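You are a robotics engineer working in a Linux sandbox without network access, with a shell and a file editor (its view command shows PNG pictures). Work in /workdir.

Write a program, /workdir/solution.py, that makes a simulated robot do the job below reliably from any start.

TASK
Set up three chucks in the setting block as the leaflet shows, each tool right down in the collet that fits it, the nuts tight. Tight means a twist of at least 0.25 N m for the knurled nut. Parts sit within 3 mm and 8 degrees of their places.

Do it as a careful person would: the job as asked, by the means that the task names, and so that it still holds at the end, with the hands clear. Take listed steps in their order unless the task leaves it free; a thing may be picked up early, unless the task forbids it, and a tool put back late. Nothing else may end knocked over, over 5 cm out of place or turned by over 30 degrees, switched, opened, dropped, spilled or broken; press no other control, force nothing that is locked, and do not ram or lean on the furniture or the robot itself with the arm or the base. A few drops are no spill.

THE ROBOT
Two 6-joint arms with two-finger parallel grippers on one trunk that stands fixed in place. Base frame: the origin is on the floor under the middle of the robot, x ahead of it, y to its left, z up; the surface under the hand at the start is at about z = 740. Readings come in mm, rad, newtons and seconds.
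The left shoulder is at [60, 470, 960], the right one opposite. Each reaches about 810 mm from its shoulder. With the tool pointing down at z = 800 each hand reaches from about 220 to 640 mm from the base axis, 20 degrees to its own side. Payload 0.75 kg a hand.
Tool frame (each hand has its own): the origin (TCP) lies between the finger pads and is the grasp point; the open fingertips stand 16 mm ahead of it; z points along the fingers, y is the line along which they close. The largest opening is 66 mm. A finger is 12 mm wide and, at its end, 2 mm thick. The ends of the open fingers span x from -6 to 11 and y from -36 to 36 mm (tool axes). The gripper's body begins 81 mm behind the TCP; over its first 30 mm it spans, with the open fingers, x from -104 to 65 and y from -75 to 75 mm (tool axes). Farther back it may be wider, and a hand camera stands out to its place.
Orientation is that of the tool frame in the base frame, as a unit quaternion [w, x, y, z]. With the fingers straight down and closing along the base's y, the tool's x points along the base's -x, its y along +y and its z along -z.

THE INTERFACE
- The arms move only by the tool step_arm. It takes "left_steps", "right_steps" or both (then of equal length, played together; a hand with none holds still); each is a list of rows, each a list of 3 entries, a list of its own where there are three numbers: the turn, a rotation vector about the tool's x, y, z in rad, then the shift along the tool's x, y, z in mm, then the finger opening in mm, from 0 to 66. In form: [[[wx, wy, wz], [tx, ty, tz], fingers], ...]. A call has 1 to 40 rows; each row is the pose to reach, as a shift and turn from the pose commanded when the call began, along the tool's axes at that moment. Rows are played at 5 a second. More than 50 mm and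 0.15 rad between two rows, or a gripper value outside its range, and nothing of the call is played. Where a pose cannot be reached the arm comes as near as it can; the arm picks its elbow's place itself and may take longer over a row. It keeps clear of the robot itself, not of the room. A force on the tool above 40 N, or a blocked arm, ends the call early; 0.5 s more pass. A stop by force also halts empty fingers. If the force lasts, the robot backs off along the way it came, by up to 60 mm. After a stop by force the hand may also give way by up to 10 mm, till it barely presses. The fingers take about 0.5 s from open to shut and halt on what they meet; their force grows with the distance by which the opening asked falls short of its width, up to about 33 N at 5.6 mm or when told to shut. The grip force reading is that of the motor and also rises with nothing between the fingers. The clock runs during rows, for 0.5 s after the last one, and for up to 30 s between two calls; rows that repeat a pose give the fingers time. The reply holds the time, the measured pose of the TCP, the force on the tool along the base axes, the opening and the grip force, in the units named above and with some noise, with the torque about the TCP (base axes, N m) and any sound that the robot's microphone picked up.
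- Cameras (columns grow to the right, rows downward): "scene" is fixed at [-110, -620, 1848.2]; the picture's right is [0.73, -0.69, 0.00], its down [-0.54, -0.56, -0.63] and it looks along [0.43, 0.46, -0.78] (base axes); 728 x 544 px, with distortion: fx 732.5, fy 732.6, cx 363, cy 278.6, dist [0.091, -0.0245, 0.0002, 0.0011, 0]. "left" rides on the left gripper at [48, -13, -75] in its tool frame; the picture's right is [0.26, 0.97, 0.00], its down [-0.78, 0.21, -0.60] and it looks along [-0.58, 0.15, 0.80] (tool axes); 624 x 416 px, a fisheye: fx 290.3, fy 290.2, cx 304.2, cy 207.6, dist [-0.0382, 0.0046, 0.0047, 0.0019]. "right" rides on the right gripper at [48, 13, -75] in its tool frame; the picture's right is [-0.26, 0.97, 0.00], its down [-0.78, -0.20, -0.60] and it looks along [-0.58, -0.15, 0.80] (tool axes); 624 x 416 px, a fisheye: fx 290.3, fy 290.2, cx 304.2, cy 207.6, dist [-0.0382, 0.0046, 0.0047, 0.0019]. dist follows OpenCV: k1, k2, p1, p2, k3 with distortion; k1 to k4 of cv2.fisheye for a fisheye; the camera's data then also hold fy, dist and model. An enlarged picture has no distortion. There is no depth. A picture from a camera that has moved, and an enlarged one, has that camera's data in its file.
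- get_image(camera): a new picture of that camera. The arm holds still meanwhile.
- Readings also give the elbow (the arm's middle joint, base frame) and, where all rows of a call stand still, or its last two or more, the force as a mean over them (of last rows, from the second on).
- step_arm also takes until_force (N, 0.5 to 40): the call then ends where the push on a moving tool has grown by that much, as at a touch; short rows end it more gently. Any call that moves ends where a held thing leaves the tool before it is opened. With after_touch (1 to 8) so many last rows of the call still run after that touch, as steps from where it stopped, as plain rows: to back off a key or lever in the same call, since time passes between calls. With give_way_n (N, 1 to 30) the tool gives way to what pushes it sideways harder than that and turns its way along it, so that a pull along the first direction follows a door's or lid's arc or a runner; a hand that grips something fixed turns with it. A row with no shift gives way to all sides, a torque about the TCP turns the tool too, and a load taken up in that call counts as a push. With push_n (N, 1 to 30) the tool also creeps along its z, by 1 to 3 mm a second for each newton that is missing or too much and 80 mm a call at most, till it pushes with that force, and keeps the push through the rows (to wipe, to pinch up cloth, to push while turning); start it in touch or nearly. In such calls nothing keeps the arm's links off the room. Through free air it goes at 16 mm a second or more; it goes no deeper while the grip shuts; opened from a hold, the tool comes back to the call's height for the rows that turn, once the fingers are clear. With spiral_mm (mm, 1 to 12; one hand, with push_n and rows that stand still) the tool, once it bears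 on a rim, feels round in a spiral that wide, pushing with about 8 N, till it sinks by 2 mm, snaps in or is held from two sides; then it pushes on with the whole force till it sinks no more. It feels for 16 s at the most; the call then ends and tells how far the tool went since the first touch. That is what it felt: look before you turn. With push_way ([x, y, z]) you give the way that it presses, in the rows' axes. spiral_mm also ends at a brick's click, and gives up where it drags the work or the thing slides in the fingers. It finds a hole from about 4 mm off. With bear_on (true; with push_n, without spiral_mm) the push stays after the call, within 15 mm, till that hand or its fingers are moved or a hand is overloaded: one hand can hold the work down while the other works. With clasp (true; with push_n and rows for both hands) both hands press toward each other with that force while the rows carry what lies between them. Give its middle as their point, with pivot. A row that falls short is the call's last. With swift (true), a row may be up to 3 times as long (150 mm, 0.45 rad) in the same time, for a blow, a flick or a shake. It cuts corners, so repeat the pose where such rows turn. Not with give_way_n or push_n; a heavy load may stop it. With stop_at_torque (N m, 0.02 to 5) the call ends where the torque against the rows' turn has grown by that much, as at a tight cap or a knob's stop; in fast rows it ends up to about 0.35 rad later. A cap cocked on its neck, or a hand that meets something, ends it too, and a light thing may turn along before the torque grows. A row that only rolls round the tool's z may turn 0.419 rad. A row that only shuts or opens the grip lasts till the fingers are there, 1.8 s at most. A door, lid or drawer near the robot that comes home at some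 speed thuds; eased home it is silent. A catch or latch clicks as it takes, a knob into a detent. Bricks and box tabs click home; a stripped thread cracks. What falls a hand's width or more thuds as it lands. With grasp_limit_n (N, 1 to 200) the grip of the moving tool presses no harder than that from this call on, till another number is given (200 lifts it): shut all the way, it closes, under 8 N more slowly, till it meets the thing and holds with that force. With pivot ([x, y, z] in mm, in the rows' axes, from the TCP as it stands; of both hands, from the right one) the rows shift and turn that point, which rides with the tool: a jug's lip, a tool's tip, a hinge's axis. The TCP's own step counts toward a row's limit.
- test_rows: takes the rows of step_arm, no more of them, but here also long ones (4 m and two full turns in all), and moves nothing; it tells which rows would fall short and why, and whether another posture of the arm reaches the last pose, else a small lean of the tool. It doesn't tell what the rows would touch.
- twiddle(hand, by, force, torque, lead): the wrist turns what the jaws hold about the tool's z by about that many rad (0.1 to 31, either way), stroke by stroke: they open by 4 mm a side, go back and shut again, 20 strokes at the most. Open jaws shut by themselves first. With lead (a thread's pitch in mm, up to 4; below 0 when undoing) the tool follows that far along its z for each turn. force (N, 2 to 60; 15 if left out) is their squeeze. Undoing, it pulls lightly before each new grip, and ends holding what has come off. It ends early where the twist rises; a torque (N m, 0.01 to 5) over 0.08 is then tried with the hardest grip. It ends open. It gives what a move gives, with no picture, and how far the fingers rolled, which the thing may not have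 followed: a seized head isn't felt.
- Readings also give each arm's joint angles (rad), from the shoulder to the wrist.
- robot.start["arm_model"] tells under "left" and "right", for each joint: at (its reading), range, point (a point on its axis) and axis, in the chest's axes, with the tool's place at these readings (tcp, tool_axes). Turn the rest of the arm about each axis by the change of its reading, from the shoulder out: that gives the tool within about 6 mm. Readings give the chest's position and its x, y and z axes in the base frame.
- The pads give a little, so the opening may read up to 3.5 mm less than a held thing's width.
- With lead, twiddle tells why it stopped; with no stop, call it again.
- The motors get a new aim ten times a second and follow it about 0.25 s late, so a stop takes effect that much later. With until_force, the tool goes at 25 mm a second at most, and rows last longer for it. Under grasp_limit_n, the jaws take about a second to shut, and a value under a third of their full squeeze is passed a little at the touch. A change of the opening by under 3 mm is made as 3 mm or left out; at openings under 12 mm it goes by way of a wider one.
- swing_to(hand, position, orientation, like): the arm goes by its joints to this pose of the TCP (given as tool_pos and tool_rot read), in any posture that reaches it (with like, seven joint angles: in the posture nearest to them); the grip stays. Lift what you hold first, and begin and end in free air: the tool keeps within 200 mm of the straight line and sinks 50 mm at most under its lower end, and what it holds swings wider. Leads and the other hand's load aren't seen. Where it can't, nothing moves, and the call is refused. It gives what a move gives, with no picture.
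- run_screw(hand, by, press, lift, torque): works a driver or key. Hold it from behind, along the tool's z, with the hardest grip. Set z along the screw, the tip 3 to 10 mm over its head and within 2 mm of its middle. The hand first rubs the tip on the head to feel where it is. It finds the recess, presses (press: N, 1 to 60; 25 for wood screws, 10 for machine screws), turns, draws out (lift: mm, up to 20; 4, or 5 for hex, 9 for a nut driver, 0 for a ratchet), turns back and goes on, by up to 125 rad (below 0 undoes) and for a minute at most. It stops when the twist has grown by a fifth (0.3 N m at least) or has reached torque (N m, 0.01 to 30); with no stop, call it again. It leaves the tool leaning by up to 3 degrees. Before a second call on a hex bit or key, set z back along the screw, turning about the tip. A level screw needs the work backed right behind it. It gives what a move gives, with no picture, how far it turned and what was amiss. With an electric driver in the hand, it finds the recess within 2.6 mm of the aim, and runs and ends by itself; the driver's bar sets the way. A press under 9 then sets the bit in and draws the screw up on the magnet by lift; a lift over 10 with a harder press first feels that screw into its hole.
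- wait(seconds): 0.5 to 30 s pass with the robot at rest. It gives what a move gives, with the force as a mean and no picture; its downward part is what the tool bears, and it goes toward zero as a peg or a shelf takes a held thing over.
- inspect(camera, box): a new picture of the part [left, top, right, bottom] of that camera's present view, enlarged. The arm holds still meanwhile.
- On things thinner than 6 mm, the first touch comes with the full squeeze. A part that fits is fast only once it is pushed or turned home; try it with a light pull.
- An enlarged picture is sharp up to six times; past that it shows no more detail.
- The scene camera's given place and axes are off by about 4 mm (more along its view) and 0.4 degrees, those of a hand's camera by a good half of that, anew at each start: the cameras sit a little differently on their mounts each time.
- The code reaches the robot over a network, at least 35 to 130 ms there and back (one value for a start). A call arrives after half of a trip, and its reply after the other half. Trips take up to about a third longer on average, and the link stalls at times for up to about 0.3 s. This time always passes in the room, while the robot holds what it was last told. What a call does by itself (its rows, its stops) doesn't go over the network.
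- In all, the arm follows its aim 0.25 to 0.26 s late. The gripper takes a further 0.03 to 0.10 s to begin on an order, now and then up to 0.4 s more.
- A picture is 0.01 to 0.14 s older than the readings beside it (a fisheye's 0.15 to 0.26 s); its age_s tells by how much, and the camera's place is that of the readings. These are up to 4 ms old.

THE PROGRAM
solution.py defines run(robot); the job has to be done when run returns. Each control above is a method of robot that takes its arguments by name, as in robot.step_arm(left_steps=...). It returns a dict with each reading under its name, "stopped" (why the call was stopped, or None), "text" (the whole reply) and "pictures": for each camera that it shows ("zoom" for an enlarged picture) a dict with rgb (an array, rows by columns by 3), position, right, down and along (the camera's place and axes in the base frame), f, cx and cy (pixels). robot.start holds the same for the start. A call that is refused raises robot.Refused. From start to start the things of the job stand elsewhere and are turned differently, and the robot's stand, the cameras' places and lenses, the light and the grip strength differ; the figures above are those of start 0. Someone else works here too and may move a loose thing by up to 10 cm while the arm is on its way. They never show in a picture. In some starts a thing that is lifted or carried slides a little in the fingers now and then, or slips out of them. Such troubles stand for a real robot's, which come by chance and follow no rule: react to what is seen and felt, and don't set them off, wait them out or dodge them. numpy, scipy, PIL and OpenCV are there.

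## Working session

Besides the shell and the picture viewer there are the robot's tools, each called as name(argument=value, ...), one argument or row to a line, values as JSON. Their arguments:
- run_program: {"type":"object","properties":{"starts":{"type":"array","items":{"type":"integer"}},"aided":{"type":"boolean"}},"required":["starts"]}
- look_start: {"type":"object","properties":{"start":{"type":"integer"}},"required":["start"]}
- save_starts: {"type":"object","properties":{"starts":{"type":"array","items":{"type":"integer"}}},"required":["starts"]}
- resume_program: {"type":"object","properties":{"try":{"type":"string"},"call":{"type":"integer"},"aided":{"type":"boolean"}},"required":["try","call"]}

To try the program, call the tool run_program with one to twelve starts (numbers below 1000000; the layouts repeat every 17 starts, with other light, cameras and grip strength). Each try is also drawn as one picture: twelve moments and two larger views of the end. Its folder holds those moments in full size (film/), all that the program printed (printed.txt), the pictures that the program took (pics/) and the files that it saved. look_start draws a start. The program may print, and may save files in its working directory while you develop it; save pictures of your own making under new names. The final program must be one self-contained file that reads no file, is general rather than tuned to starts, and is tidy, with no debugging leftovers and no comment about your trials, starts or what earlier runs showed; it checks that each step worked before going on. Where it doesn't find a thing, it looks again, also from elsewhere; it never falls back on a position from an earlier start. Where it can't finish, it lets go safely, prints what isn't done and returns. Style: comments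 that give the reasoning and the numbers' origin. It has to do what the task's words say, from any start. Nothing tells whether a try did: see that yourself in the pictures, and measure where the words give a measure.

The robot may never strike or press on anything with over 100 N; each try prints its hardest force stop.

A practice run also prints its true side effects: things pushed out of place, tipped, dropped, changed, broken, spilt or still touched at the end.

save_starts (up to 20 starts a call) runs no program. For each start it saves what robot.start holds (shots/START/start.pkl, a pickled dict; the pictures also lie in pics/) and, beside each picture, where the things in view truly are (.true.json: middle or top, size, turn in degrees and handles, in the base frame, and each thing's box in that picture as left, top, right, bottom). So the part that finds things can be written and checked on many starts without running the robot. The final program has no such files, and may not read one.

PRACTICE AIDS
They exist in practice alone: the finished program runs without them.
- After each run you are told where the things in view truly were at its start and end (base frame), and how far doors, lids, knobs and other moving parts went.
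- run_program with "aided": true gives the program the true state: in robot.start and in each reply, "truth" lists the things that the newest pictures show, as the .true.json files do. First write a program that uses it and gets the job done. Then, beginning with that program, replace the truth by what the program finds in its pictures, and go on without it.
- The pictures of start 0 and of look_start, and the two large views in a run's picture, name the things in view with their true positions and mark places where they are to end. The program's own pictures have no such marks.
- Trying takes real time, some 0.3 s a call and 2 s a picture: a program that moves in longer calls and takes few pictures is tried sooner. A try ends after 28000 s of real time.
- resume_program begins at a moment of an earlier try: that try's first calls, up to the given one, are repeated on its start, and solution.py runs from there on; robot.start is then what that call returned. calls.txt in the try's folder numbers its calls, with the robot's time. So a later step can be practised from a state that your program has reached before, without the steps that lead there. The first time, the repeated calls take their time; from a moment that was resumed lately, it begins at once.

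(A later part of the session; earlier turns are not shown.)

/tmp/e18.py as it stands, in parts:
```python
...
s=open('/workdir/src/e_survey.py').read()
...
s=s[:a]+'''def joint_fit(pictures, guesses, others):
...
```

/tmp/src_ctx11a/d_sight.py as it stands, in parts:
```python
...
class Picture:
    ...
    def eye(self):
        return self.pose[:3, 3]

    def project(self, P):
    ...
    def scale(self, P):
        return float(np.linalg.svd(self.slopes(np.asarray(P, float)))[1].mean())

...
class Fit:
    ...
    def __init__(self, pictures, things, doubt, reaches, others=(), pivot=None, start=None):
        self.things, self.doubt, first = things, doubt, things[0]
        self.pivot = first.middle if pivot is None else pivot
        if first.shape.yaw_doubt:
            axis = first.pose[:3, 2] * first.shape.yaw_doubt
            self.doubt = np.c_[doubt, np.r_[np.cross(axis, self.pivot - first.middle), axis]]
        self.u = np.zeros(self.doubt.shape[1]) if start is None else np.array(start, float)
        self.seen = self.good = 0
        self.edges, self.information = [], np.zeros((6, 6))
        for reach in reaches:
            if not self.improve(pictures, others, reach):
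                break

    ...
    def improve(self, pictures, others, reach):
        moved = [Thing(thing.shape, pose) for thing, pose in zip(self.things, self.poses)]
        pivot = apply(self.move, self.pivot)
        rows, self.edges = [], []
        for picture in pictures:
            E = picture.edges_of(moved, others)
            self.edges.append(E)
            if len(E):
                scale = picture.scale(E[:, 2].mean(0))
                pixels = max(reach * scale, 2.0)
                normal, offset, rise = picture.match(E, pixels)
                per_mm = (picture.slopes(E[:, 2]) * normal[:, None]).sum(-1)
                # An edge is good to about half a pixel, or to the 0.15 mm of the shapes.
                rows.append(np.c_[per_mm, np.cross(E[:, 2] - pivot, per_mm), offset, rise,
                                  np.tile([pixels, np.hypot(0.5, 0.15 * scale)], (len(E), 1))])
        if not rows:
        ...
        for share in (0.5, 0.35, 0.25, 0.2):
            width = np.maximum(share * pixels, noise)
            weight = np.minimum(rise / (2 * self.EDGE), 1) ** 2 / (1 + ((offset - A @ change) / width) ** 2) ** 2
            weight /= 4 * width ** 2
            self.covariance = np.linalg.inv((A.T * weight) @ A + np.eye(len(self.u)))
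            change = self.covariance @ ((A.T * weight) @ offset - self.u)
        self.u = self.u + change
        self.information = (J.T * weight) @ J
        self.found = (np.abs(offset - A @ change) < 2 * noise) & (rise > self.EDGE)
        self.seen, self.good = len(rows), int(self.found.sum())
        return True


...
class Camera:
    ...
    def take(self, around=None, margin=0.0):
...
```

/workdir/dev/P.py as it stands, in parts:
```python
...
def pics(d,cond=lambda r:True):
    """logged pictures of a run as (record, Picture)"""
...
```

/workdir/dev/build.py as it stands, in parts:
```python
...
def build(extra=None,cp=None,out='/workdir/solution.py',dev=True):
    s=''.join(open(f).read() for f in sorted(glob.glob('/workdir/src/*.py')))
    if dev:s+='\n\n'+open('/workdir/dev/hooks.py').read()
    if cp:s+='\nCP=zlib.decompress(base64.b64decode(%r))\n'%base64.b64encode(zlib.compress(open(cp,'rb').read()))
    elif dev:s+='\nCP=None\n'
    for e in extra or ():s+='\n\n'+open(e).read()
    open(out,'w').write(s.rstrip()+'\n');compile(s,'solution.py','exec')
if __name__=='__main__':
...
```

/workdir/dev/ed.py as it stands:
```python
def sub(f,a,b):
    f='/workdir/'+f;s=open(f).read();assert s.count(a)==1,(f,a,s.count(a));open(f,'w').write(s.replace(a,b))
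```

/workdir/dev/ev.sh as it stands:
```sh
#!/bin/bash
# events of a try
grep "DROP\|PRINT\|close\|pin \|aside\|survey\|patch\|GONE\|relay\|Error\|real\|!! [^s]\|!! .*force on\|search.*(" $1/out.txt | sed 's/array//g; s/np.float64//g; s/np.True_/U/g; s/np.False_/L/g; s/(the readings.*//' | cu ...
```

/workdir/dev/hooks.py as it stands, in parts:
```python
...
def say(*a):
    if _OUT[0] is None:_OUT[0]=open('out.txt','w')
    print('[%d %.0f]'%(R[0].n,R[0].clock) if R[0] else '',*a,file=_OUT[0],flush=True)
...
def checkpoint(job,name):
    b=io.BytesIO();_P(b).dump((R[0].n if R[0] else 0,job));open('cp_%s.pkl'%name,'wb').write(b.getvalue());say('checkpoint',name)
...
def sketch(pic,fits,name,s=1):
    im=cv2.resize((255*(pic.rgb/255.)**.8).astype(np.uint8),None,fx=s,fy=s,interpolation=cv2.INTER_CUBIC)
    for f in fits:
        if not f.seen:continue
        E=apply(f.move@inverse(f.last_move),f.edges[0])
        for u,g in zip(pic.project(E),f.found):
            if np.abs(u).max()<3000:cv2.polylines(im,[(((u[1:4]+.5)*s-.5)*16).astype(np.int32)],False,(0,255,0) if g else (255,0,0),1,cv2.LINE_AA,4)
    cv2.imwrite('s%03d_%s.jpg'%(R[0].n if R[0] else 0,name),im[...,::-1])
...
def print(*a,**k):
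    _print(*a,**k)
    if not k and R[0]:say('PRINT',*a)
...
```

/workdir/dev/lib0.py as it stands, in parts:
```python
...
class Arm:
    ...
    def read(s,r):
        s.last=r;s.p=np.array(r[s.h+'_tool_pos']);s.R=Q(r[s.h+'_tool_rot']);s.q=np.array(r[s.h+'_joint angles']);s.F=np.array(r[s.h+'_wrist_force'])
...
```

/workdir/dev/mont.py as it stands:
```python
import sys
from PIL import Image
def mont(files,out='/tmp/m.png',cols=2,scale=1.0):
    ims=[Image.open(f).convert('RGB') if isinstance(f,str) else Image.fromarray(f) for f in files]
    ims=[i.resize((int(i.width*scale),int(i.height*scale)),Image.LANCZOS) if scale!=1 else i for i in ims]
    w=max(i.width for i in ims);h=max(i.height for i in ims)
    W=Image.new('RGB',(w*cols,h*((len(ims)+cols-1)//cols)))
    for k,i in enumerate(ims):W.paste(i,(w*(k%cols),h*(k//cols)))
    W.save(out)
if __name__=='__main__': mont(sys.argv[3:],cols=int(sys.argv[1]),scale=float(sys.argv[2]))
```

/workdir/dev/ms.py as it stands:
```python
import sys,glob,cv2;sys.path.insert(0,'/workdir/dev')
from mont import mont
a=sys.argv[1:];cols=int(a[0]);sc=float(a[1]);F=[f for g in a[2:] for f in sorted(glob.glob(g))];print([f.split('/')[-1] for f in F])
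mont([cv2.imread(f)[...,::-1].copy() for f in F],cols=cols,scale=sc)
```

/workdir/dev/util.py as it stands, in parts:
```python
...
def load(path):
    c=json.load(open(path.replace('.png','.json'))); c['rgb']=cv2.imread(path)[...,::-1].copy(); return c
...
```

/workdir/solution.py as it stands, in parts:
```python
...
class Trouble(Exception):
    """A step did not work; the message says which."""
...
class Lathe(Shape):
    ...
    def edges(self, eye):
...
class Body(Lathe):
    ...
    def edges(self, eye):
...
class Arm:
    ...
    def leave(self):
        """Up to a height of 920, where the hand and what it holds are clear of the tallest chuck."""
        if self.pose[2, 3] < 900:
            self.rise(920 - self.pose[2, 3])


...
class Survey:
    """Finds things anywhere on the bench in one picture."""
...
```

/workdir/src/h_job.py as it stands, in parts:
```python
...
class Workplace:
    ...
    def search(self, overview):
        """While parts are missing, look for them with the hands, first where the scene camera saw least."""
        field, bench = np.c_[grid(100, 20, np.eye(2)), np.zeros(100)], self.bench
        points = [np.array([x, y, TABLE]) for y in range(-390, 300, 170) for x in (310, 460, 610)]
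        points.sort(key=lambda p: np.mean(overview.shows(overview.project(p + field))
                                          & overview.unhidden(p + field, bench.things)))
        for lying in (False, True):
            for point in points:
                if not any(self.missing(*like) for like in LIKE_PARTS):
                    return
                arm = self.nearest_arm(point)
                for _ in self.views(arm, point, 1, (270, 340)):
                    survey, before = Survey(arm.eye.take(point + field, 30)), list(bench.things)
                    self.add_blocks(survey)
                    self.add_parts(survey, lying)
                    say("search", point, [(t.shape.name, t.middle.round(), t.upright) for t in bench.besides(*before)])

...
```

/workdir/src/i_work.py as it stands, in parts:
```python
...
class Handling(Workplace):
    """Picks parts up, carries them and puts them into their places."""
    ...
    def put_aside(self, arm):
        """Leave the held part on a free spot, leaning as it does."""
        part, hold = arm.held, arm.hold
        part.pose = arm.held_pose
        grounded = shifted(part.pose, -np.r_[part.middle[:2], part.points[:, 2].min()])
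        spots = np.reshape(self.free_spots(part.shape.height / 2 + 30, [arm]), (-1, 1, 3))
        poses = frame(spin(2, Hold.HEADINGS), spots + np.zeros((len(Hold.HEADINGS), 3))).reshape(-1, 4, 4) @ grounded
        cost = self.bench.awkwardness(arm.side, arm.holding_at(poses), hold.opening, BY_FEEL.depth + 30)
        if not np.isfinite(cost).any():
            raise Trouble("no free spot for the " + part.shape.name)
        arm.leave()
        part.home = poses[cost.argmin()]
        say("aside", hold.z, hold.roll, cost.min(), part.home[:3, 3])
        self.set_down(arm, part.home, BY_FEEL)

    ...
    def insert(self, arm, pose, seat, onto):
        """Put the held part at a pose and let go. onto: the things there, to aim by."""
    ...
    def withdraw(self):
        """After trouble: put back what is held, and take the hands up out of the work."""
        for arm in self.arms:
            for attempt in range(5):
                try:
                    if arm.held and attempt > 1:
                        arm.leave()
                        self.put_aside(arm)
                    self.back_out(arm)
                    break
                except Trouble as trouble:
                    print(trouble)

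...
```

```bash
cd /workdir && python3 - <<'EOF'
import sys; sys.path.insert(0,'dev')
from ed import sub
sub('src/i_work.py','''                        arm.leave()
                        self.put_aside(arm)
''','''                        self.put_aside(arm)
''')
sub('src/d_sight.py','''        self.edges, self.information = [], np.zeros((6, 6))
''','''        self.information = np.zeros((6, 6))
''')
sub('src/d_sight.py','''        rows, self.edges = [], []
''','''        rows = []
        self.edges = []  # dev
''')
sub('src/d_sight.py','''            self.edges.append(E)
''','''            self.edges.append(E)  # dev
''')
sub('src/d_sight.py','''        self.found = (np.abs(offset - A @ change) < 2 * noise) & (rise > self.EDGE)
        self.seen, self.good = len(rows), int(self.found.sum())
''','''        found = (np.abs(offset - A @ change) < 2 * noise) & (rise > self.EDGE)
        self.found = found  # dev
        self.seen, self.good = len(rows), int(found.sum())
''')
sub('src/h_job.py','''                    survey, before = Survey(arm.eye.take(point + field, 30)), list(bench.things)
''','''                    survey = Survey(arm.eye.take(point + field, 30))
                    before = list(bench.things)  # dev
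''')
sub('dev/build.py','''    if dev:s+='\\n\\n'+open('/workdir/dev/hooks.py').read()
''','''    if dev:s+='\\n\\n'+open('/workdir/dev/hooks.py').read()
    else:s=''.join(l for l in s.splitlines(True) if not (l.strip().startswith(('say(','sketch(','checkpoint(')) or l.rstrip().endswith('# dev')))
''')
EOF
cat > dev/x33.py <<'EOF'
# forced failure to put a part back, once for one kind of part
_ins=Handling.insert;_bo=Handling.back_out;_st={'n':0,'fail':0}
def _ins2(s,arm,pose,seat,onto):
    if onto:
        _st['n']+=1
        if _st['n']==2+int(s.scene.robot.start['pictures']['scene']['position'][0]*10)%10:
            _st['fail']=2;raise Trouble('forced trouble')
    return _ins(s,arm,pose,seat,onto)
def _bo2(s,arm):
    if arm.held and _st['fail']:
        _st['fail']-=1;raise Trouble('forced no way back')
    return _bo(s,arm)
Handling.insert=_ins2;Handling.back_out=_bo2
EOF
python3 dev/build.py final && python3 -m pyflakes solution.py 2>&1 | head; grep -c "" solution.py; grep -n "say\b\|sketch\|checkpoint\|traceback" solution.py; awk 'length>120' solution.py | wc -l; python3 dev/build.py dev/x32.py dev/x33.py
```

```text
python3.13: No module named pyflakes
2401
9
```

run_program(
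  starts=[69,70,71,72],
)

```text
start 69: the program ran to its end; ended at 1557 s after 857 calls; force stops 0; side effects: none; picture: runs/042_start69/film.png
truly, at the start (base frame, mm): chuck body middle [481.0, -145.0, 773.0], turned -8.0 degrees; small collet middle [439.0, 70.0, 760.0], turned -79.0 degrees; edge finder middle [507.0, -313.0, 790.0], turned -115.0 degrees; chuck body middle [539.0, 196.0, 773.0], turned -88.0 degrees; medium collet middle [368.0, 52.0, 760.0], turned 75.0 degrees; reamer middle [457.0, -290.0, 794.0], turned -115.0 degrees; chuck body middle [620.0, 207.0, 773.0], turned -138.0 degrees; large collet middle [482.0, -81.0, 760.0], turned 17.0 degrees; test bar middle [556.0, -337.0, 788.0], turned -115.0 degrees; knurled nut middle [411.0, -117.0, 752.0], turned 4.0 degrees; knurled nut middle [369.0, -232.0, 752.0], turned 63.0 degrees; knurled nut middle [373.0, -339.0, 752.0], turned -54.0 degrees; tool block middle [507.0, -313.0, 757.0], turned -115.0 degrees; locking pin middle [450.0, 266.0, 764.0], turned -90.0 degrees; pin rest middle [450.0, 255.0, 752.0], turned -90.0 degrees; chuck block middle [575.0, 82.0, 755.0], turned -90.0 degrees
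truly, at the end (base frame, mm): chuck body middle [590.0, -110.0, 783.0], turned -90.0 degrees; small collet middle [589.0, -36.0, 810.0], turned -116.0 degrees; edge finder middle [589.0, -36.0, 834.0], turned -56.0 degrees; chuck body middle [590.0, -185.0, 783.0], turned -89.0 degrees; medium collet middle [590.0, -110.0, 810.0], turned 30.0 degrees; reamer middle [590.0, -109.0, 838.0], turned 179.0 degrees; chuck body middle [590.0, -35.0, 783.0], turned -90.0 degrees; large collet middle [591.0, -185.0, 810.0], turned 74.0 degrees; test bar middle [591.0, -185.0, 832.0], turned -72.0 degrees; knurled nut middle [590.0, -35.0, 823.0], turned 9.0 degrees; knurled nut middle [590.0, -110.0, 823.0], turned -56.0 degrees; knurled nut middle [590.0, -185.0, 823.0], turned -116.0 degrees
T1: the chuck body slipped out of the fingers
T1: forced
T1: the chuck body slipped out of the fingers
T2: no hand can take the chuck body where it is
T3: no hand can take the chuck body where it is
T1: the small collet slipped out of the fingers
T3: the large collet slipped out of the fingers
T1: forced trouble
forced no way back
forced no way back
the edge finder slipped out of the fingers
T3: the test bar slipped out of the fingers
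T3: the test bar slipped out of the fingers
T1: the knurled nut slipped out of the fingers
T2: the knurled nut slipped out of the fingers
All three chucks are set up and tight.

start 70: the program ran to its end; ended at 1389 s after 886 calls; force stops 0; side effects: none; picture: runs/042_start70/film.png
truly, at the start (base frame, mm): chuck body middle [602.0, 44.0, 773.0], turned 144.0 degrees; small collet middle [458.0, 105.0, 760.0], turned 34.0 degrees; edge finder middle [543.0, -200.0, 790.0], turned -70.0 degrees; chuck body middle [597.0, 272.0, 773.0], turned -84.0 degrees; medium collet middle [330.0, 215.0, 760.0], turned 8.0 degrees; reamer middle [492.0, -220.0, 794.0], turned -70.0 degrees; chuck body middle [481.0, 266.0, 773.0], turned 107.0 degrees; large collet middle [436.0, 5.0, 760.0], turned -156.0 degrees; test bar middle [595.0, -181.0, 788.0], turned -70.0 degrees; knurled nut middle [325.0, 24.0, 752.0], turned -61.0 degrees; knurled nut middle [385.0, -61.0, 752.0], turned -94.0 degrees; knurled nut middle [373.0, -149.0, 752.0], turned 47.0 degrees; locking pin middle [400.0, 366.0, 764.0], turned -90.0 degrees; tool block middle [543.0, -200.0, 757.0], turned -70.0 degrees; letter h type middle [413.0, 481.0, 767.0], turned -90.0 degrees; pin rest middle [400.0, 355.0, 752.0], turned -90.0 degrees
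truly, at the end (base frame, mm): chuck body middle [540.0, -85.0, 783.0], turned 91.0 degrees; small collet middle [540.0, 65.0, 810.0], turned 74.0 degrees; edge finder middle [543.0, -200.0, 790.0], turned -70.0 degrees; chuck body middle [540.0, 65.0, 783.0], turned -91.0 degrees; medium collet middle [333.0, 97.0, 760.0], turned -8.0 degrees; reamer middle [492.0, -220.0, 794.0], turned -70.0 degrees; chuck body middle [540.0, -10.0, 783.0], turned 89.0 degrees; large collet middle [436.0, 5.0, 760.0], turned -156.0 degrees; test bar middle [595.0, -181.0, 788.0], turned -70.0 degrees; knurled nut middle [325.0, 24.0, 752.0], turned -61.0 degrees; knurled nut middle [385.0, -61.0, 752.0], turned -94.0 degrees; knurled nut middle [373.0, -149.0, 752.0], turned 47.0 degrees
T2: the chuck body slipped out of the fingers
T3: the chuck body slipped out of the fingers
T2: the medium collet slipped out of the fingers
T2: no free spot for the medium collet
T2: no free spot to regrip the medium collet
T2: no free spot to regrip the medium collet
T2: no free spot to regrip the medium collet
T2: no free spot to regrip the medium collet
the medium collet does not go in
the medium collet does not go in
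no free spot for the medium collet
no free spot for the medium collet
no free spot for the medium collet
T2: the medium collet is not where it was
T2: no free spot to regrip the medium collet
T2: no free spot to regrip the medium collet
T2: no free spot to regrip the medium collet
T2: no free spot to regrip the medium collet
T2: no free spot to regrip the medium collet
T2: no free spot to regrip the medium collet
T2: no free spot to regrip the medium collet
T2: no free spot to regrip the medium collet
T2: no free spot to regrip the medium collet
T2: no free spot to regrip the medium collet
T2: no free spot to regrip the medium collet
T2: no free spot to regrip the medium collet
T2: no free spot to regrip the medium collet
T2: no free spot to regrip the medium collet
T2: no free spot to regrip the medium collet
T2: no free spot to regrip the medium collet
Giving up: too much has gone wrong
Not done - T1: edge finder, knurled nut, tightening; T2: medium collet, reamer, knurled nut, tightening; T3: large collet, test bar, knurled nut, tightening

start 71: the program ran to its end; ended at 1357 s after 820 calls; force stops 0; side effects: none; picture: runs/042_start71/film.png
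truly, at the start (base frame, mm): chuck body middle [405.0, -23.0, 773.0], turned 90.0 degrees; small collet middle [393.0, 135.0, 760.0], turned -159.0 degrees; edge finder middle [504.0, -170.0, 790.0], turned -59.0 degrees; chuck body middle [423.0, 43.0, 773.0], turned -157.0 degrees; medium collet middle [322.0, 160.0, 760.0], turned 94.0 degrees; reamer middle [457.0, -198.0, 794.0], turned -59.0 degrees; chuck body middle [624.0, -51.0, 773.0], turned 43.0 degrees; large collet middle [343.0, 211.0, 760.0], turned 8.0 degrees; test bar middle [551.0, -141.0, 788.0], turned -59.0 degrees; knurled nut middle [304.0, -18.0, 752.0], turned -81.0 degrees; knurled nut middle [363.0, -92.0, 752.0], turned -1.0 degrees; knurled nut middle [337.0, -186.0, 752.0], turned -28.0 degrees; tool block middle [504.0, -170.0, 757.0], turned -59.0 degrees; locator screw middle [458.0, -325.0, 767.0], turned -90.0 degrees; chuck block middle [525.0, 232.0, 755.0], turned -90.0 degrees; screw block middle [458.0, -325.0, 754.0], turned -90.0 degrees
truly, at the end (base frame, mm): chuck body middle [540.0, 40.0, 783.0], turned 89.0 degrees; small collet middle [541.0, 116.0, 810.0], turned 142.0 degrees; edge finder middle [541.0, 116.0, 834.0], turned 26.0 degrees; chuck body middle [540.0, 115.0, 783.0], turned -89.0 degrees; medium collet middle [540.0, 39.0, 810.0], turned 157.0 degrees; reamer middle [540.0, 39.0, 838.0], turned 14.0 degrees; chuck body middle [540.0, -35.0, 783.0], turned 90.0 degrees; large collet middle [541.0, -36.0, 810.0], turned -120.0 degrees; test bar middle [541.0, -36.0, 832.0], turned -85.0 degrees; knurled nut middle [540.0, 115.0, 823.0], turned 8.0 degrees; knurled nut middle [540.0, 40.0, 823.0], turned 42.0 degrees; knurled nut middle [540.0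, -35.0, 823.0], turned 13.0 degrees; bush plate middle [350.0, -395.0, 759.0], turned -90.0 degrees; locator screw middle [458.0, -325.0, 767.0], turned -90.0 degrees
T1: the chuck body slipped out of the fingers
T1: the small collet is not where it was
T2: the medium collet slipped out of the fingers
T2: forced
T2: forced trouble
forced no way back
forced no way back
the medium collet slipped out of the fingers
T2: the reamer slipped out of the fingers
T3: the test bar slipped out of the fingers
T1: the knurled nut slipped out of the fingers
T1: the knurled nut slipped out of the fingers
T3: the knurled nut slipped out of the fingers
All three chucks are set up and tight.

start 72: the program ran to its end; ended at 2472 s after 893 calls; force stops 0; side effects: none; picture: runs/042_start72/film.png
truly, at the start (base frame, mm): chuck body middle [499.0, 304.0, 773.0], turned -114.0 degrees; small collet middle [339.0, 172.0, 760.0], turned -15.0 degrees; edge finder middle [453.0, -229.0, 790.0], turned -60.0 degrees; chuck body middle [386.0, 87.0, 773.0], turned 53.0 degrees; medium collet middle [425.0, 249.0, 760.0], turned -2.0 degrees; reamer middle [405.0, -256.0, 794.0], turned -60.0 degrees; chuck body middle [388.0, -18.0, 773.0], turned 83.0 degrees; large collet middle [281.0, 78.0, 760.0], turned 83.0 degrees; test bar middle [501.0, -201.0, 788.0], turned -60.0 degrees; knurled nut middle [278.0, -15.0, 752.0], turned -94.0 degrees; knurled nut middle [375.0, -112.0, 752.0], turned -66.0 degrees; knurled nut middle [302.0, -230.0, 752.0], turned -94.0 degrees; locking pin middle [350.0, 366.0, 764.0], turned -90.0 degrees; pin rest middle [350.0, 355.0, 752.0], turned -90.0 degrees; chuck block middle [475.0, 182.0, 755.0], turned -90.0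 degrees; letter h type middle [363.0, 481.0, 767.0], turned -90.0 degrees
truly, at the end (base frame, mm): chuck body middle [490.0, 66.0, 783.0], turned 89.0 degrees; small collet middle [490.0, 65.0, 810.0], turned 88.0 degrees; edge finder middle [455.0, -231.0, 790.0], turned -62.0 degrees; chuck body middle [490.0, -10.0, 783.0], turned 89.0 degrees; medium collet middle [490.0, -10.0, 810.0], turned 22.0 degrees; reamer middle [406.0, -257.0, 794.0], turned -63.0 degrees; chuck body middle [490.0, -85.0, 783.0], turned 90.0 degrees; large collet middle [281.0, 78.0, 760.0], turned 83.0 degrees; test bar middle [504.0, -206.0, 788.0], turned -62.0 degrees; knurled nut middle [278.0, -15.0, 752.0], turned -94.0 degrees; knurled nut middle [375.0, -112.0, 752.0], turned -66.0 degrees; knurled nut middle [302.0, -230.0, 752.0], turned -94.0 degrees; bush plate middle [300.0, -445.0, 759.0], turned -90.0 degrees; locator screw middle [408.0, -375.0, 767.0], turned -90.0 degrees; screw block middle [408.0, -375.0, 754.0], turned -90.0 degrees; tool block middle [455.0, -232.0, 757.0], turned -63.0 degrees
T1: the chuck body slipped out of the fingers
T3: the chuck body slipped out of the fingers
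T3: forced
T1: the small collet slipped out of the fingers
Giving up: no large collet is in sight
Not done - T1: edge finder, knurled nut, tightening; T2: reamer, knurled nut, tightening; T3: large collet, test bar, knurled nut, tightening
```

```bash
cd /workdir && dev/ev.sh runs/042_start70 200 | head -40; echo; dev/ev.sh runs/042_start72 260 | head -60
```

```text
[53 133] survey [('tool blo', 542.0, -203.0), ('chuck bl', 526.0, 179.0), ('edge fin', 543.0, -203.0), ('reamer', 490.0, -221.0), ('test bar', 595.0, -184.0), ('knurled ', 384.0, -62.0), ('knurled ', 
[109 230] DROP chuck body [485.1  264.42 779.49]
[111 232] PRINT T2: the chuck body slipped out of the fingers
[119 247] close chuck body [484.6  264.67 773.32] 0 77 101
[119 247] survey [('reamer', 490.0, -221.0), ('chuck bo', 485.0, 265.0)]
[164 304] DROP chuck body [603.39  43.06 778.19]
[166 306] PRINT T3: the chuck body slipped out of the fingers
[174 323] close chuck body [604.27  43.32 772.04] 0 95 122
[174 323] survey [('reamer', 490.0, -221.0), ('chuck bo', 604.0, 43.0)]
[182 332] relay 0.2983801966727621 [390.  70. 740.] 5.0 0.0
[271 458] DROP medium collet [334.51 211.48 766.5 ]
[273 460] PRINT T2: the medium collet slipped out of the fingers
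[279 468] patch [329. 137. 765.] 0.37162787
[287 493] pin medium collet [330.04 144.86 760.42] 178 185 259
[287 493] survey [('reamer', 490.0, -221.0), ('medium c', 330.0, 145.0, 'lying')]
[293 532] PRINT T2: no free spot for the medium collet
[303 543] patch [329. 125. 765.] 0.36735028
[311 567] pin medium collet [329.33 143.73 759.82] 179 192 261
[311 567] survey [('reamer', 490.0, -221.0), ('medium c', 329.0, 144.0, 'lying')]
[320 604] PRINT T2: no free spot to regrip the medium collet
[342 631] PRINT T2: no free spot to regrip the medium collet
[364 659] PRINT T2: no free spot to regrip the medium collet
[390 693] PRINT T2: no free spot to regrip the medium collet
[391 698] DROP medium collet [332.78 141.77 795.12]
[448 758] PRINT the medium collet does not go in
[502 815] PRINT the medium collet does not go in
[502 815] PRINT no free spot for the medium collet
[502 815] PRINT no free spot for the medium collet
[502 815] PRINT no free spot for the medium collet
[507 828] PRINT T2: the medium collet is not where it was
[525 856] patch [329. 113. 765.] 0.35761794
[533 879] pin medium collet [329.2  135.45 760.32] 176 182 258
[533 879] survey [('reamer', 490.0, -221.0), ('medium c', 329.0, 135.0, 'lying')]
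[542 919] PRINT T2: no free spot to regrip the medium collet
[564 946] PRINT T2: no free spot to regrip the medium collet
[586 973] PRINT T2: no free spot to regrip the medium collet
[608 1004] PRINT T2: no free spot to regrip the medium collet
[631 1032] PRINT T2: no free spot to regrip the medium collet
[657 1068] PRINT T2: no free spot to regrip the medium collet
[676 1093] PRINT T2: no free spot to regrip the medium collet

[63 190] close chuck body [387.26  91.42 772.09] 0 74 101
[65 192] close medium collet [339.98 175.29 759.52] 0 58 91
[67 195] close large collet [424.1  253.59 759.91] 0 52 91
[69 198] close large collet [422.16 253.72 760.19] 0 75 93
[69 198] search [310. 120. 740.] [('chuck block', ([539., 186., 755.]), U), ('chuck body', ([387.,  91., 773.]), U), ('medium collet', ([340., 175., 760.]), U), ('large collet', ([422., 254., 760.]), U)]
[74 207] close chuck body [496.92 310.21 771.  ] 0 74 102
[74 207] search [310. 290. 740.] [('chuck body', ([497., 310., 773.]), U)]
[81 220] close knurled nut [279.92 -11.94 752.87] 0 44 45
[84 225] close chuck body [389.69 -14.11 771.99] 0 82 113
[84 225] search [310. -50. 740.] [('knurled nut', ([280., -12., 752.]), U), ('chuck body', ([390., -14., 773.]), U)]
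[118 329] close small collet [418.   -80.58 754.4 ] 82 8 89
[121 336] close large collet [409.92 -71.31 754.19] 81 11 94
[157 460] close small collet [ 412.42 -361.68  753.53] 82 18 70
[160 468] close medium collet [ 422.06 -372.35  755.19] 83 14 91
[162 473] survey [('tool blo', 454.0, -227.0), ('edge fin', 454.0, -226.0), ('reamer', 408.0, -254.0), ('test bar', 503.0, -198.0), ('knurled ', 303.0, -228.0), ('knurled ', 376.0, -109.0), ('chuck bl', 539.0, 186.0), ('chuck bo', 387.0, 91.0), ('small co', 34
[181 517] DROP chuck body [491.04  71.3  787.32]
[183 519] PRINT T1: the chuck body slipped out of the fingers
[241 598] DROP chuck body [493.1  -77.46 790.92]
[243 600] PRINT T3: the chuck body slipped out of the fingers
[265 630] close medium collet [ 515.7  -135.44  759.92] 0 45 95
[267 636] close large collet [ 531.49 -136.18  760.74] 0 46 94
[267 636] patch [ 509. -139.  765.] 0.629268
[274 651] pin chuck body [ 518.44 -134.47  766.32] 105 144 342
[274 651] patch [ 459. -199.  765.] 0.29169142
[283 704] pin chuck body [ 511.32 -191.28  838.92] 45 109 319
[283 704] patch [431. -35. 765.] 0.18872117
[291 751] pin chuck body [458.34   3.93 832.79] 120 114 357
[291 751] patch [ 527. -213.  765.] 0.18872117
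[300 801] pin chuck body [ 536.08 -197.6   836.27] 84 102 336
[300 801] patch [467.  23. 765.] 0.1779291
[307 849] pin chuck body [502.41 -10.49 824.04] 46 79 297
[316 900] pin chuck body [ 516.07 -132.17  768.69] 110 144 350
[318 934] close chuck body [ 542.82 -137.44  758.85] 74 89 132
[378 1108] close small collet [ 422.62 -363.56  754.58] 80 14 80
[381 1115] close large collet [ 417.9  -387.36  754.33] 79 20 83
[391 1148] survey [('edge fin', 456.0, -229.0), ('test bar', 506.0, -203.0), ('chuck bo', 543.0, -137.0, 'lying')]
[401 1198] aside 37 0.2617993877991494 0.003456720634039229 [393.48  11.26 751.99]
[448 1248] PRINT T3: forced
[459 1256] patch [429. -31. 765.] 0.28259525
[466 1277] pin chuck body [484.94 -16.9  831.39] 53 112 336
[466 1277] patch [ 457. -199.  765.] 0.28259525
[475 1329] pin chuck body [ 504.85 -200.14  846.21] 68 105 337
[475 1329] patch [465.  25. 765.] 0.18237536
[484 1382] pin chuck body [482.8    8.39 834.7 ] 14 110 355
[484 1382] patch [ 503. -169.  765.] 0.18237536
[491 1431] pin chuck body [ 506.71 -208.3   860.27] 36 66 261
[491 1431] patch [ 467. -257.  765.] 0.1813913
[500 1486] pin chuck body [ 515.57 -226.11  858.32] 24 62 254
[509 1535] pin chuck body [370.34  -9.92 759.21] 74 277 370
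[524 1603] close small collet [582.21  26.2  760.4 ] 0 3 91
[527 1609] close large collet [571.8   33.18 759.88] 0 8 89
[565 1708] close small collet [352.73 191.25 754.99] 82 7 45
[568 1714] close small collet [357.55 204.61 754.2 ] 81 12 87
[591 1778] close small collet [ 412.66 -361.57  755.23] 81 22 70
[594 1785] close large collet [ 404.85 -370.2   755.35] 81 13 83
[596 1790] survey [('chuck bo', 370.0, -10.0, 'lying')]
[610 1815] relay 0.2224196435843015 [370. -30. 740.] 65.0 0.0
[678 1917] DROP small collet [491.55  70.67 824.45]
[680 1919] PRINT T1: the small collet slipped out of the fingers
[723 1970] close medium collet [484.45  37.95 800.55] 0 10 86
```

View /workdir/runs/042_start70/film.png

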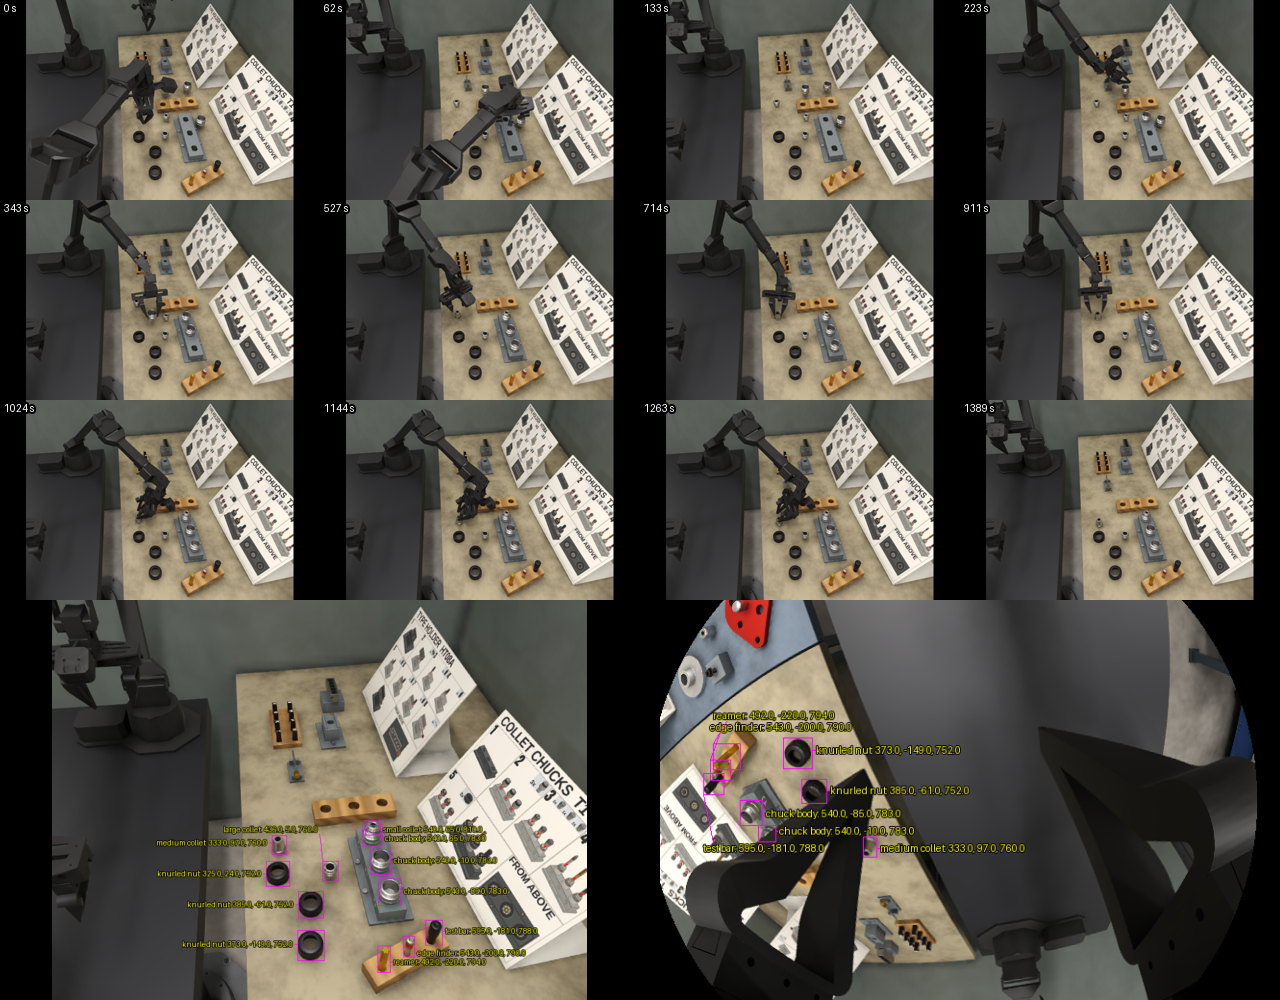

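```bash
cd /workdir && cat dev/P.py dev/S.py dev/tfall.py | head -120; sed -n '/^\[287/,/^\[342/p' runs/042_start70/out.txt | cut -c1-200
```

```text
from S import *
def pics(d,cond=lambda r:True):
    """logged pictures of a run as (record, Picture)"""
    P=[r for r in pickle.load(open(d+'/log.pkl','rb'))['pics']];F={}
    for f in glob.glob(d+'/pics/*.json'):
        if 'true' in f:continue
        c=json.load(open(f));F.setdefault((round(c['cx'],1),round(c['cy'],1)),[]).append(f)
    for r in P:
        if not cond(r):continue
        for f in F.get(r['key'][:2],[]):
            rgb=cv2.imread(f.replace('.json','.png'))[...,::-1].copy()
            if int(rgb[::16,::16].sum())==r['key'][2]:
                c=json.load(open(f));c['rgb']=rgb;hand=r['cam']!='scene'
                th=[Thing(SHAPES[n],T) for n,T,h in r['things'] if n in SHAPES];r['held']=([t for t,x in zip(th,r['things']) if x[2]]+[None])[0];r['T']=th;r['file']=f
                yield r,Picture(c,r['pose'],[Thing(Gripper(r['gap']),r['tool'])] if hand else [],1.1 if hand and c.get('model')!='fisheye' else .7);break
import sys,glob,json,pickle,time
sys.path.insert(0,'/workdir/dev')
exec(compile(''.join(open(f).read() for f in sorted(glob.glob('/workdir/src/*.py')))+open('/workdir/dev/hooks.py').read(),'src','exec'))
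from mont import mont
def loadpic(path,pose=None):
    c=json.load(open(path.replace('.png','.json')));c['rgb']=cv2.imread(path)[...,::-1].copy()
    return Picture(c,stated_camera(c) if pose is None else pose)
def draw(pic,E,good=None,s=1,im=None,gamma=.8):
    if im is None:im=cv2.resize((255*(pic.rgb/255.)**gamma).astype(np.uint8),None,fx=s,fy=s,interpolation=cv2.INTER_CUBIC)
    for i,u in enumerate(pic.project(E)):
        if np.abs(u).max()<3000:cv2.polylines(im,[(((u[1:4]+.5)*s-.5)*16).astype(np.int32)],False,(0,255,0) if good is None or good[i] else (255,0,0),1,cv2.LINE_AA,4)
    return im
def drawfit(pic,f,s=1,im=None):return draw(pic,apply(f.move@inverse(f.last_move),f.edges[0]),f.found,s,im)
def crop(im,u,w,h):
    u=np.int32(u);return cv2.getRectSubPix(im,(w,h),(float(u[0]),float(u[1])))
def loadcp(f):return restore(open(f,'rb').read())
def truths(s):
    T={}
    for f in glob.glob('/workdir/shots/%d/pics/*.true.json'%(s%17)):
        for t in json.load(open(f))['things']:T[(t['name'],tuple(t['centre']))]=t
    return list(T.values())
SHAPES={s.name:s for s in [BODY,NUT,BLOCK,TOOL_BLOCK,CHUCK_BLOCK]+COLLETS+TOOLS}
from P import *
CASES=[('040_start60',range(108,116),[BODY],(659,-135,765)),('040_start60',range(117,125),[BODY],(607,-39,765)),('040_start60',range(142,150),[BODY],(609,-53,765)),('040_start60',range(150,157),[BODY],(565,-23,765)),('038_start48',(332,334),COLLETS,(453,39,765)),('038_start48',(469,471),COLLETS,(451,39,765)),
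 ('038_start46',(131,134),[BODY],(441,-37,765)),('038_start48',(353,355),COLLETS,(445,-167,765)),('038_start48',(342,344),COLLETS,(371,25,765)),('038_start47',(287,289),COLLETS,(515,111,765)),('038_start46',(246,248),[BODY],(483,-93,765)),('039_start53',(420,422),[TOOLS[1]],(503,-61,765)),
 ('040_start59',range(260,269),COLLETS,(315,99,765)),('040_start60',range(171,179),COLLETS,(540,-88,765))]
if __name__=='__main__':
    globals()['say']=lambda *a:print(*a,end=' ')
    import S;S.say=say
    for d,ns,shapes,spot in CASES[int(sys.argv[1])::2]:
        RP=list(pics('/workdir/runs/'+d,lambda r:r['n'] in ns and r['cam']!='scene'));ps=[p for r,p in RP];things=RP[0][0]['T'];t0=time.time()
        part=fallen_part(ps,shapes,np.array(spot,float),25+shapes[0].height/2,things)
        print(d,ns,len(ps),bool(part),'%.0f s'%(time.time()-t0),flush=True)
[287 493] pin medium collet [330.04 144.86 760.42] 178 185 259
[287 493] bores [0]
[287 493] survey [('reamer', 490.0, -221.0), ('medium c', 330.0, 145.0, 'lying')]
[287 493] FORCED
[287 493] grasp medium collet [330.04 144.86 760.42] left cost 0.6 tilt 180 31 -0.7853981633974483
[290 528] locate medium collet [ 1.45 -1.87 -2.48] 56 76
[292 530] locate medium collet [ 0.28 -0.17  0.35] 62 75
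[293 532] gap 30.9 33.5
[293 532] PRINT T2: no free spot for the medium collet
[293 532]   lower [ 0.  0.  5.  0.  0. -0.] 0.0 [-0.9, 2.0, 1.8]
[294 533]   lower [ 0.54 -0.4   4.93 -0.06 -0.09  0.07] 0 [-2.3, 3.5, 6.7]
[295 534]   lower [ 0.69 -0.63  4.87  0.07  0.05  0.09] 1.5 [-2.8, 5.8, 7.5]
[303 543] patch [329. 125. 765.] 0.36735028
[311 567] pin medium collet [329.33 143.73 759.82] 179 192 261
[311 567] bores [0]
[311 567] survey [('reamer', 490.0, -221.0), ('medium c', 329.0, 144.0, 'lying')]
[311 567] grasp medium collet [329.33 143.73 759.82] left cost 9.3 tilt 150 31 0.0
[314 598] locate medium collet [ 0.32 -1.06  0.05] 66 85
[316 601] locate medium collet [ 0.68 -0.8  -0.2 ] 56 75
[317 602] gap 31.7 32.4
[318 602] in hand medium collet True [-0.1 -0.  -0.1 -0.   0.  -0. ] 55/75 [-0.1  0.9 -0.9  1.8  0.1  0. ] 58/78 [-0.1  0.9 -0.9  1.8  0.1  0. ] 58/78
[320 604] in hand medium collet False [-0.1 -0.   0.1 -0.   0.  -0. ] 55/78 [-0.3 -1.1  1.  -1.9  0.5 -0. ] 59/75 [-0.3 -1.1  1.  -1.9  0.5 -0. ] 59/75
[320 604] turn cost inf
[320 604] PRINT T2: no free spot to regrip the medium collet
[321 609]   lower [-0.02  0.2  23.02  0.06  0.06  0.09] 0.0 [-0.9, -1.0, 0.7]
[322 610]   lower [-0.11  0.48 20.23  0.13  0.14  0.19] 0 [-0.7, 0.7, -0.6]
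[323 611]   lower [-0.34  0.51 16.73  0.16  0.12  0.08] 0 [-0.7, 0.7, -0.4]
[324 612]   lower [-0.17  0.73 13.63  0.17  0.13  0.07] 0 [-0.2, 0.1, -0.1]
[325 613]   lower [-0.15  0.99 10.57  0.15  0.15  0.05] 0 [-0.7, 1.0, -0.7]
[326 614]   lower [ 1.01 -0.04  8.04  0.06  0.04  0.08] 0 [-3.3, 2.5, -0.8]
[327 615]   lower [ 1.45 -0.29  5.31 -0.05 -0.1   0.17] 0 [-0.4, -0.1, -1.1]
[328 616]   lower [ 1.21  0.04  4.17  0.03 -0.07  0.15] 0 [1.4, 0.2, 5.6]
[329 617]   lower [ 1.21  0.04  4.17  0.03 -0.07  0.15] 0 [1.2, 0.5, 7.8]
[330 618]   lower [ 1.21  0.04  4.08  0.03 -0.07  0.15] 1.5 [1.7, 0.7, 9.0]
[334 622] grasp medium collet [330.99 142.87 760.81] left cost 8.9 tilt 150 31 0.0
[336 625] locate medium collet [-0.11 -0.25 -0.59] 70 82
[338 628] locate medium collet [ 0.28 -0.34 -0.3 ] 63 74
[339 629] gap 31.5 32.9
[340 629] in hand medium collet True [ 0.1 -0.3  0.1 -0.1 -0.1 -0. ] 25/75 [-0.9 -0.7  0.2  0.2 -0.1 -0. ] 62/73 [-0.9 -0.7  0.2  0.2 -0.1 -0. ] 62/73
[342 631] in hand medium collet False [-0.   0.   0.2  0.   0.2  0. ] 62/74 [-0.   0.   0.2  0.   0.2  0. ] 62/74 [-0.   0.   0.2  0.   0.2  0. ] 62/74
```

```bash
cd /workdir && head -12 runs/042_start72/out.txt | cut -c1-900; grep "survey" runs/042_start72/out.txt | head -1;  sed -n 1,200p runs/042_start72/calls.txt | cut -c1-110 | sed -n 40,75p
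```

```text
[63 190] close chuck body [387.26  91.42 772.09] 0 74 101
[65 192] close medium collet [339.98 175.29 759.52] 0 58 91
[67 195] close large collet [424.1  253.59 759.91] 0 52 91
[69 198] close large collet [422.16 253.72 760.19] 0 75 93
[69 198] search [310. 120. 740.] [('chuck block', array([539., 186., 755.]), np.True_), ('chuck body', array([387.,  91., 773.]), np.True_), ('medium collet', array([340., 175., 760.]), np.True_), ('large collet', array([422., 254., 760.]), np.True_)]
[74 207] close chuck body [496.92 310.21 771.  ] 0 74 102
[74 207] search [310. 290. 740.] [('chuck body', array([497., 310., 773.]), np.True_)]
[76 210] search [460. 290. 740.] []
[81 220] close knurled nut [279.92 -11.94 752.87] 0 44 45
[84 225] close chuck body [389.69 -14.11 771.99] 0 82 113
[84 225] search [310. -50. 740.] [('knurled nut', array([280., -12., 752.]), np.True_), ('chuck body', array([390., -14., 773.]), np.True_)]
[87 235] search [460. 120. 740.] []
[162 473] survey [('tool blo', 454.0, -227.0), ('edge fin', 454.0, -226.0), ('reamer', 408.0, -254.0), ('test bar', 503.0, -198.0), ('knurled ', 303.0, -228.0), ('knurled ', 376.0, -109.0), ('chuck bl', 539.0, 186.0), ('chuck bo', 387.0, 91.0), ('small co', 340.0, 175.0), ('medium c', 422.0, 254.0), ('chuck bo', 497.0, 310.0), ('knurled ', 280.0, -12.0), ('chuck bo', 390.0, -14.0)]
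40 117.7 s get_image
41 126.6 s step_arm
42 127.8 s step_arm
43 127.9 s get_image
44 136.2 s step_arm
45 137.4 s step_arm
46 137.5 s get_image
47 142.3 s step_arm
48 142.4 s get_image
49 148.2 s step_arm
50 149.3 s inspect
51 149.5 s inspect
52 149.7 s inspect
53 149.8 s inspect
54 149.9 s inspect
55 150.0 s inspect
56 150.1 s inspect
57 150.2 s inspect
58 150.4 s inspect
59 150.5 s inspect
60 183.9 s step_arm
61 184.0 s inspect
62 189.6 s step_arm
63 189.7 s inspect
64 192.5 s step_arm
65 192.6 s inspect
66 194.8 s step_arm
67 194.9 s inspect
68 198.4 s step_arm
69 198.5 s inspect
70 200.8 s step_arm
71 203.9 s step_arm
72 204.0 s inspect
73 207.2 s step_arm
74 207.3 s inspect
75 209.8 s step_arm
```

View /workdir/runs/042_start72/film.png

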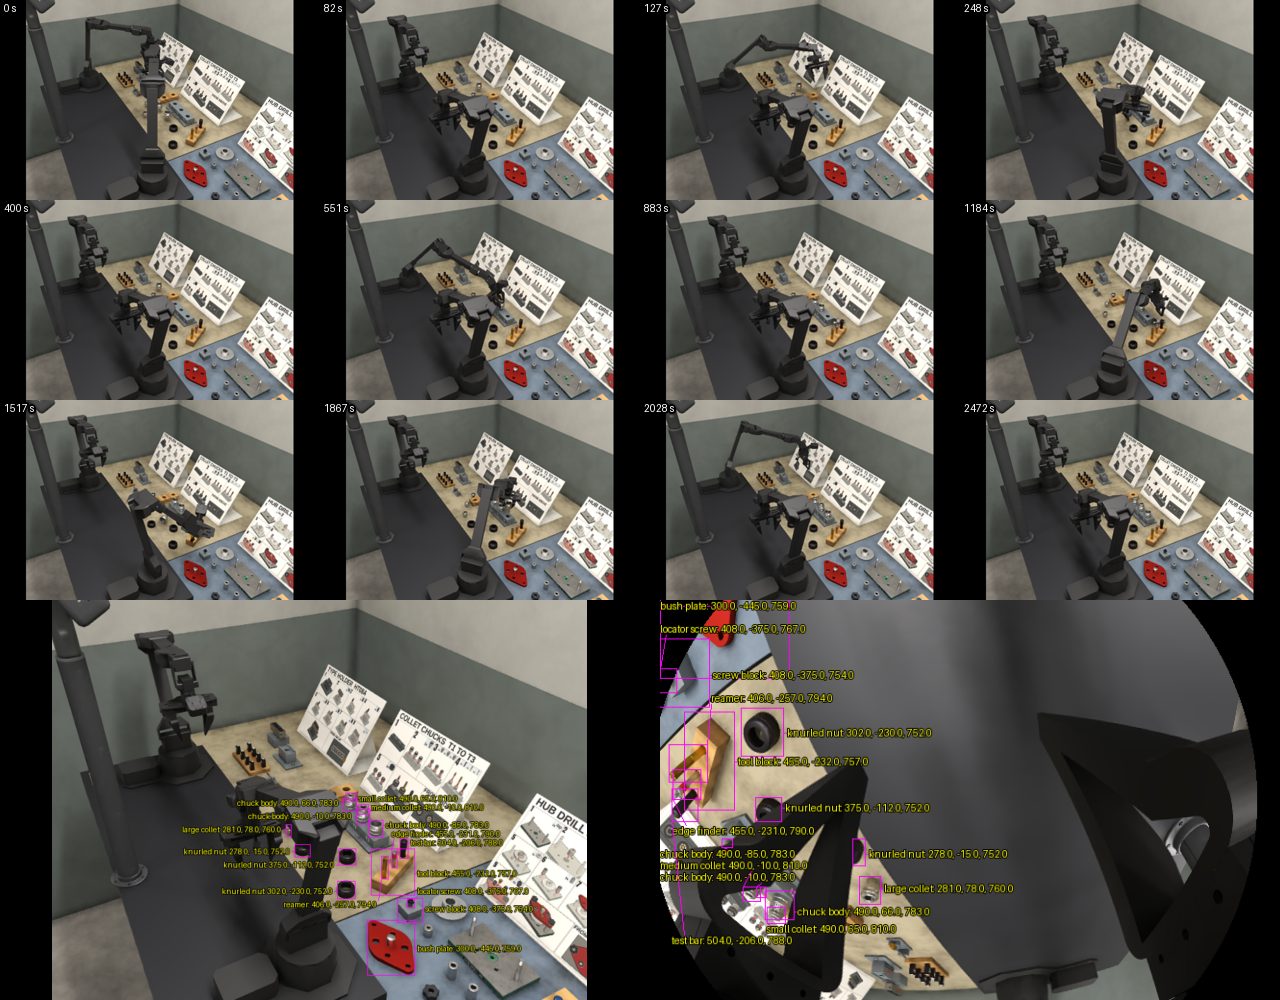

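```bash
cd /workdir/dev && cat > t72.py <<'EOF'
from P import *
d='/workdir/runs/042_start72'
ims=[]
for r,p in pics(d,lambda r:r['n'] in (61,72,76,78,79,80) and r['cam']!='scene'):
    print(r['n'],r['cam'],p.eye.round(),p.rgb.shape,p.project(np.array([281,78,760.])),p.scale(np.array([281,78,760.])))
    im=np.ascontiguousarray(p.rgb[...,::-1]);cv2.circle(im,tuple(np.int32(p.project(np.array([281,78,760.])).clip(-999,999))),40,(0,255,0),1)
    cv2.imwrite('/tmp/a%d.png'%r['n'],im)
EOF
python3 t72.py; ls /tmp/a[0-9][0-9].png; sed -n 76,90p ../runs/042_start72/calls.txt; python3 -c "
import json;print(json.load(open('/workdir/runs/042_start72/pics/000_scene.json')))"
```

```text
61 left [269. 178. 997.] (624, 624, 3) [230.48 206.52] 1.8265807028630392
72 left [253. 331. 999.] (624, 624, 3) [ 11.04 290.59] 1.84793509893306
76 left [395. 320. 997.] (624, 624, 3) [-561.92 -379.73] 7.476987673582504
79 right [ 274. -109.  997.] (624, 624, 3) [468.42 296.51] 1.453101740353544
/tmp/a61.png
/tmp/a72.png
/tmp/a76.png
/tmp/a79.png
76 209.8 s inspect
77 215.8 s step_arm
78 218.5 s step_arm
79 218.6 s inspect
80 220.4 s step_arm
81 220.5 s inspect
82 222.9 s step_arm
83 224.7 s step_arm
84 224.8 s inspect
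85 229.9 s step_arm
86 234.6 s step_arm
87 234.7 s inspect
88 240.0 s step_arm
89 244.3 s step_arm
90 244.4 s inspect
{'position': [-272.3, -1159.7, 1774.3], 'right': [0.8804, -0.4743, 0.0], 'down': [-0.2681, -0.4977, -0.8248], 'along': [0.3912, 0.7262, -0.5654], 'f': 732.5, 'cx': 363.0, 'cy': 278.6, 'fy': 732.6, 'dist': [0.091, -0.0245, 0.0002, 0.0011, 0], 'model': 'radial', 'age_s': 0.099}
```

```bash
cd /workdir && python3 dev/ms.py 2 1 /tmp/a61.png /tmp/a79.png
```

```text
['a61.png', 'a79.png']
```

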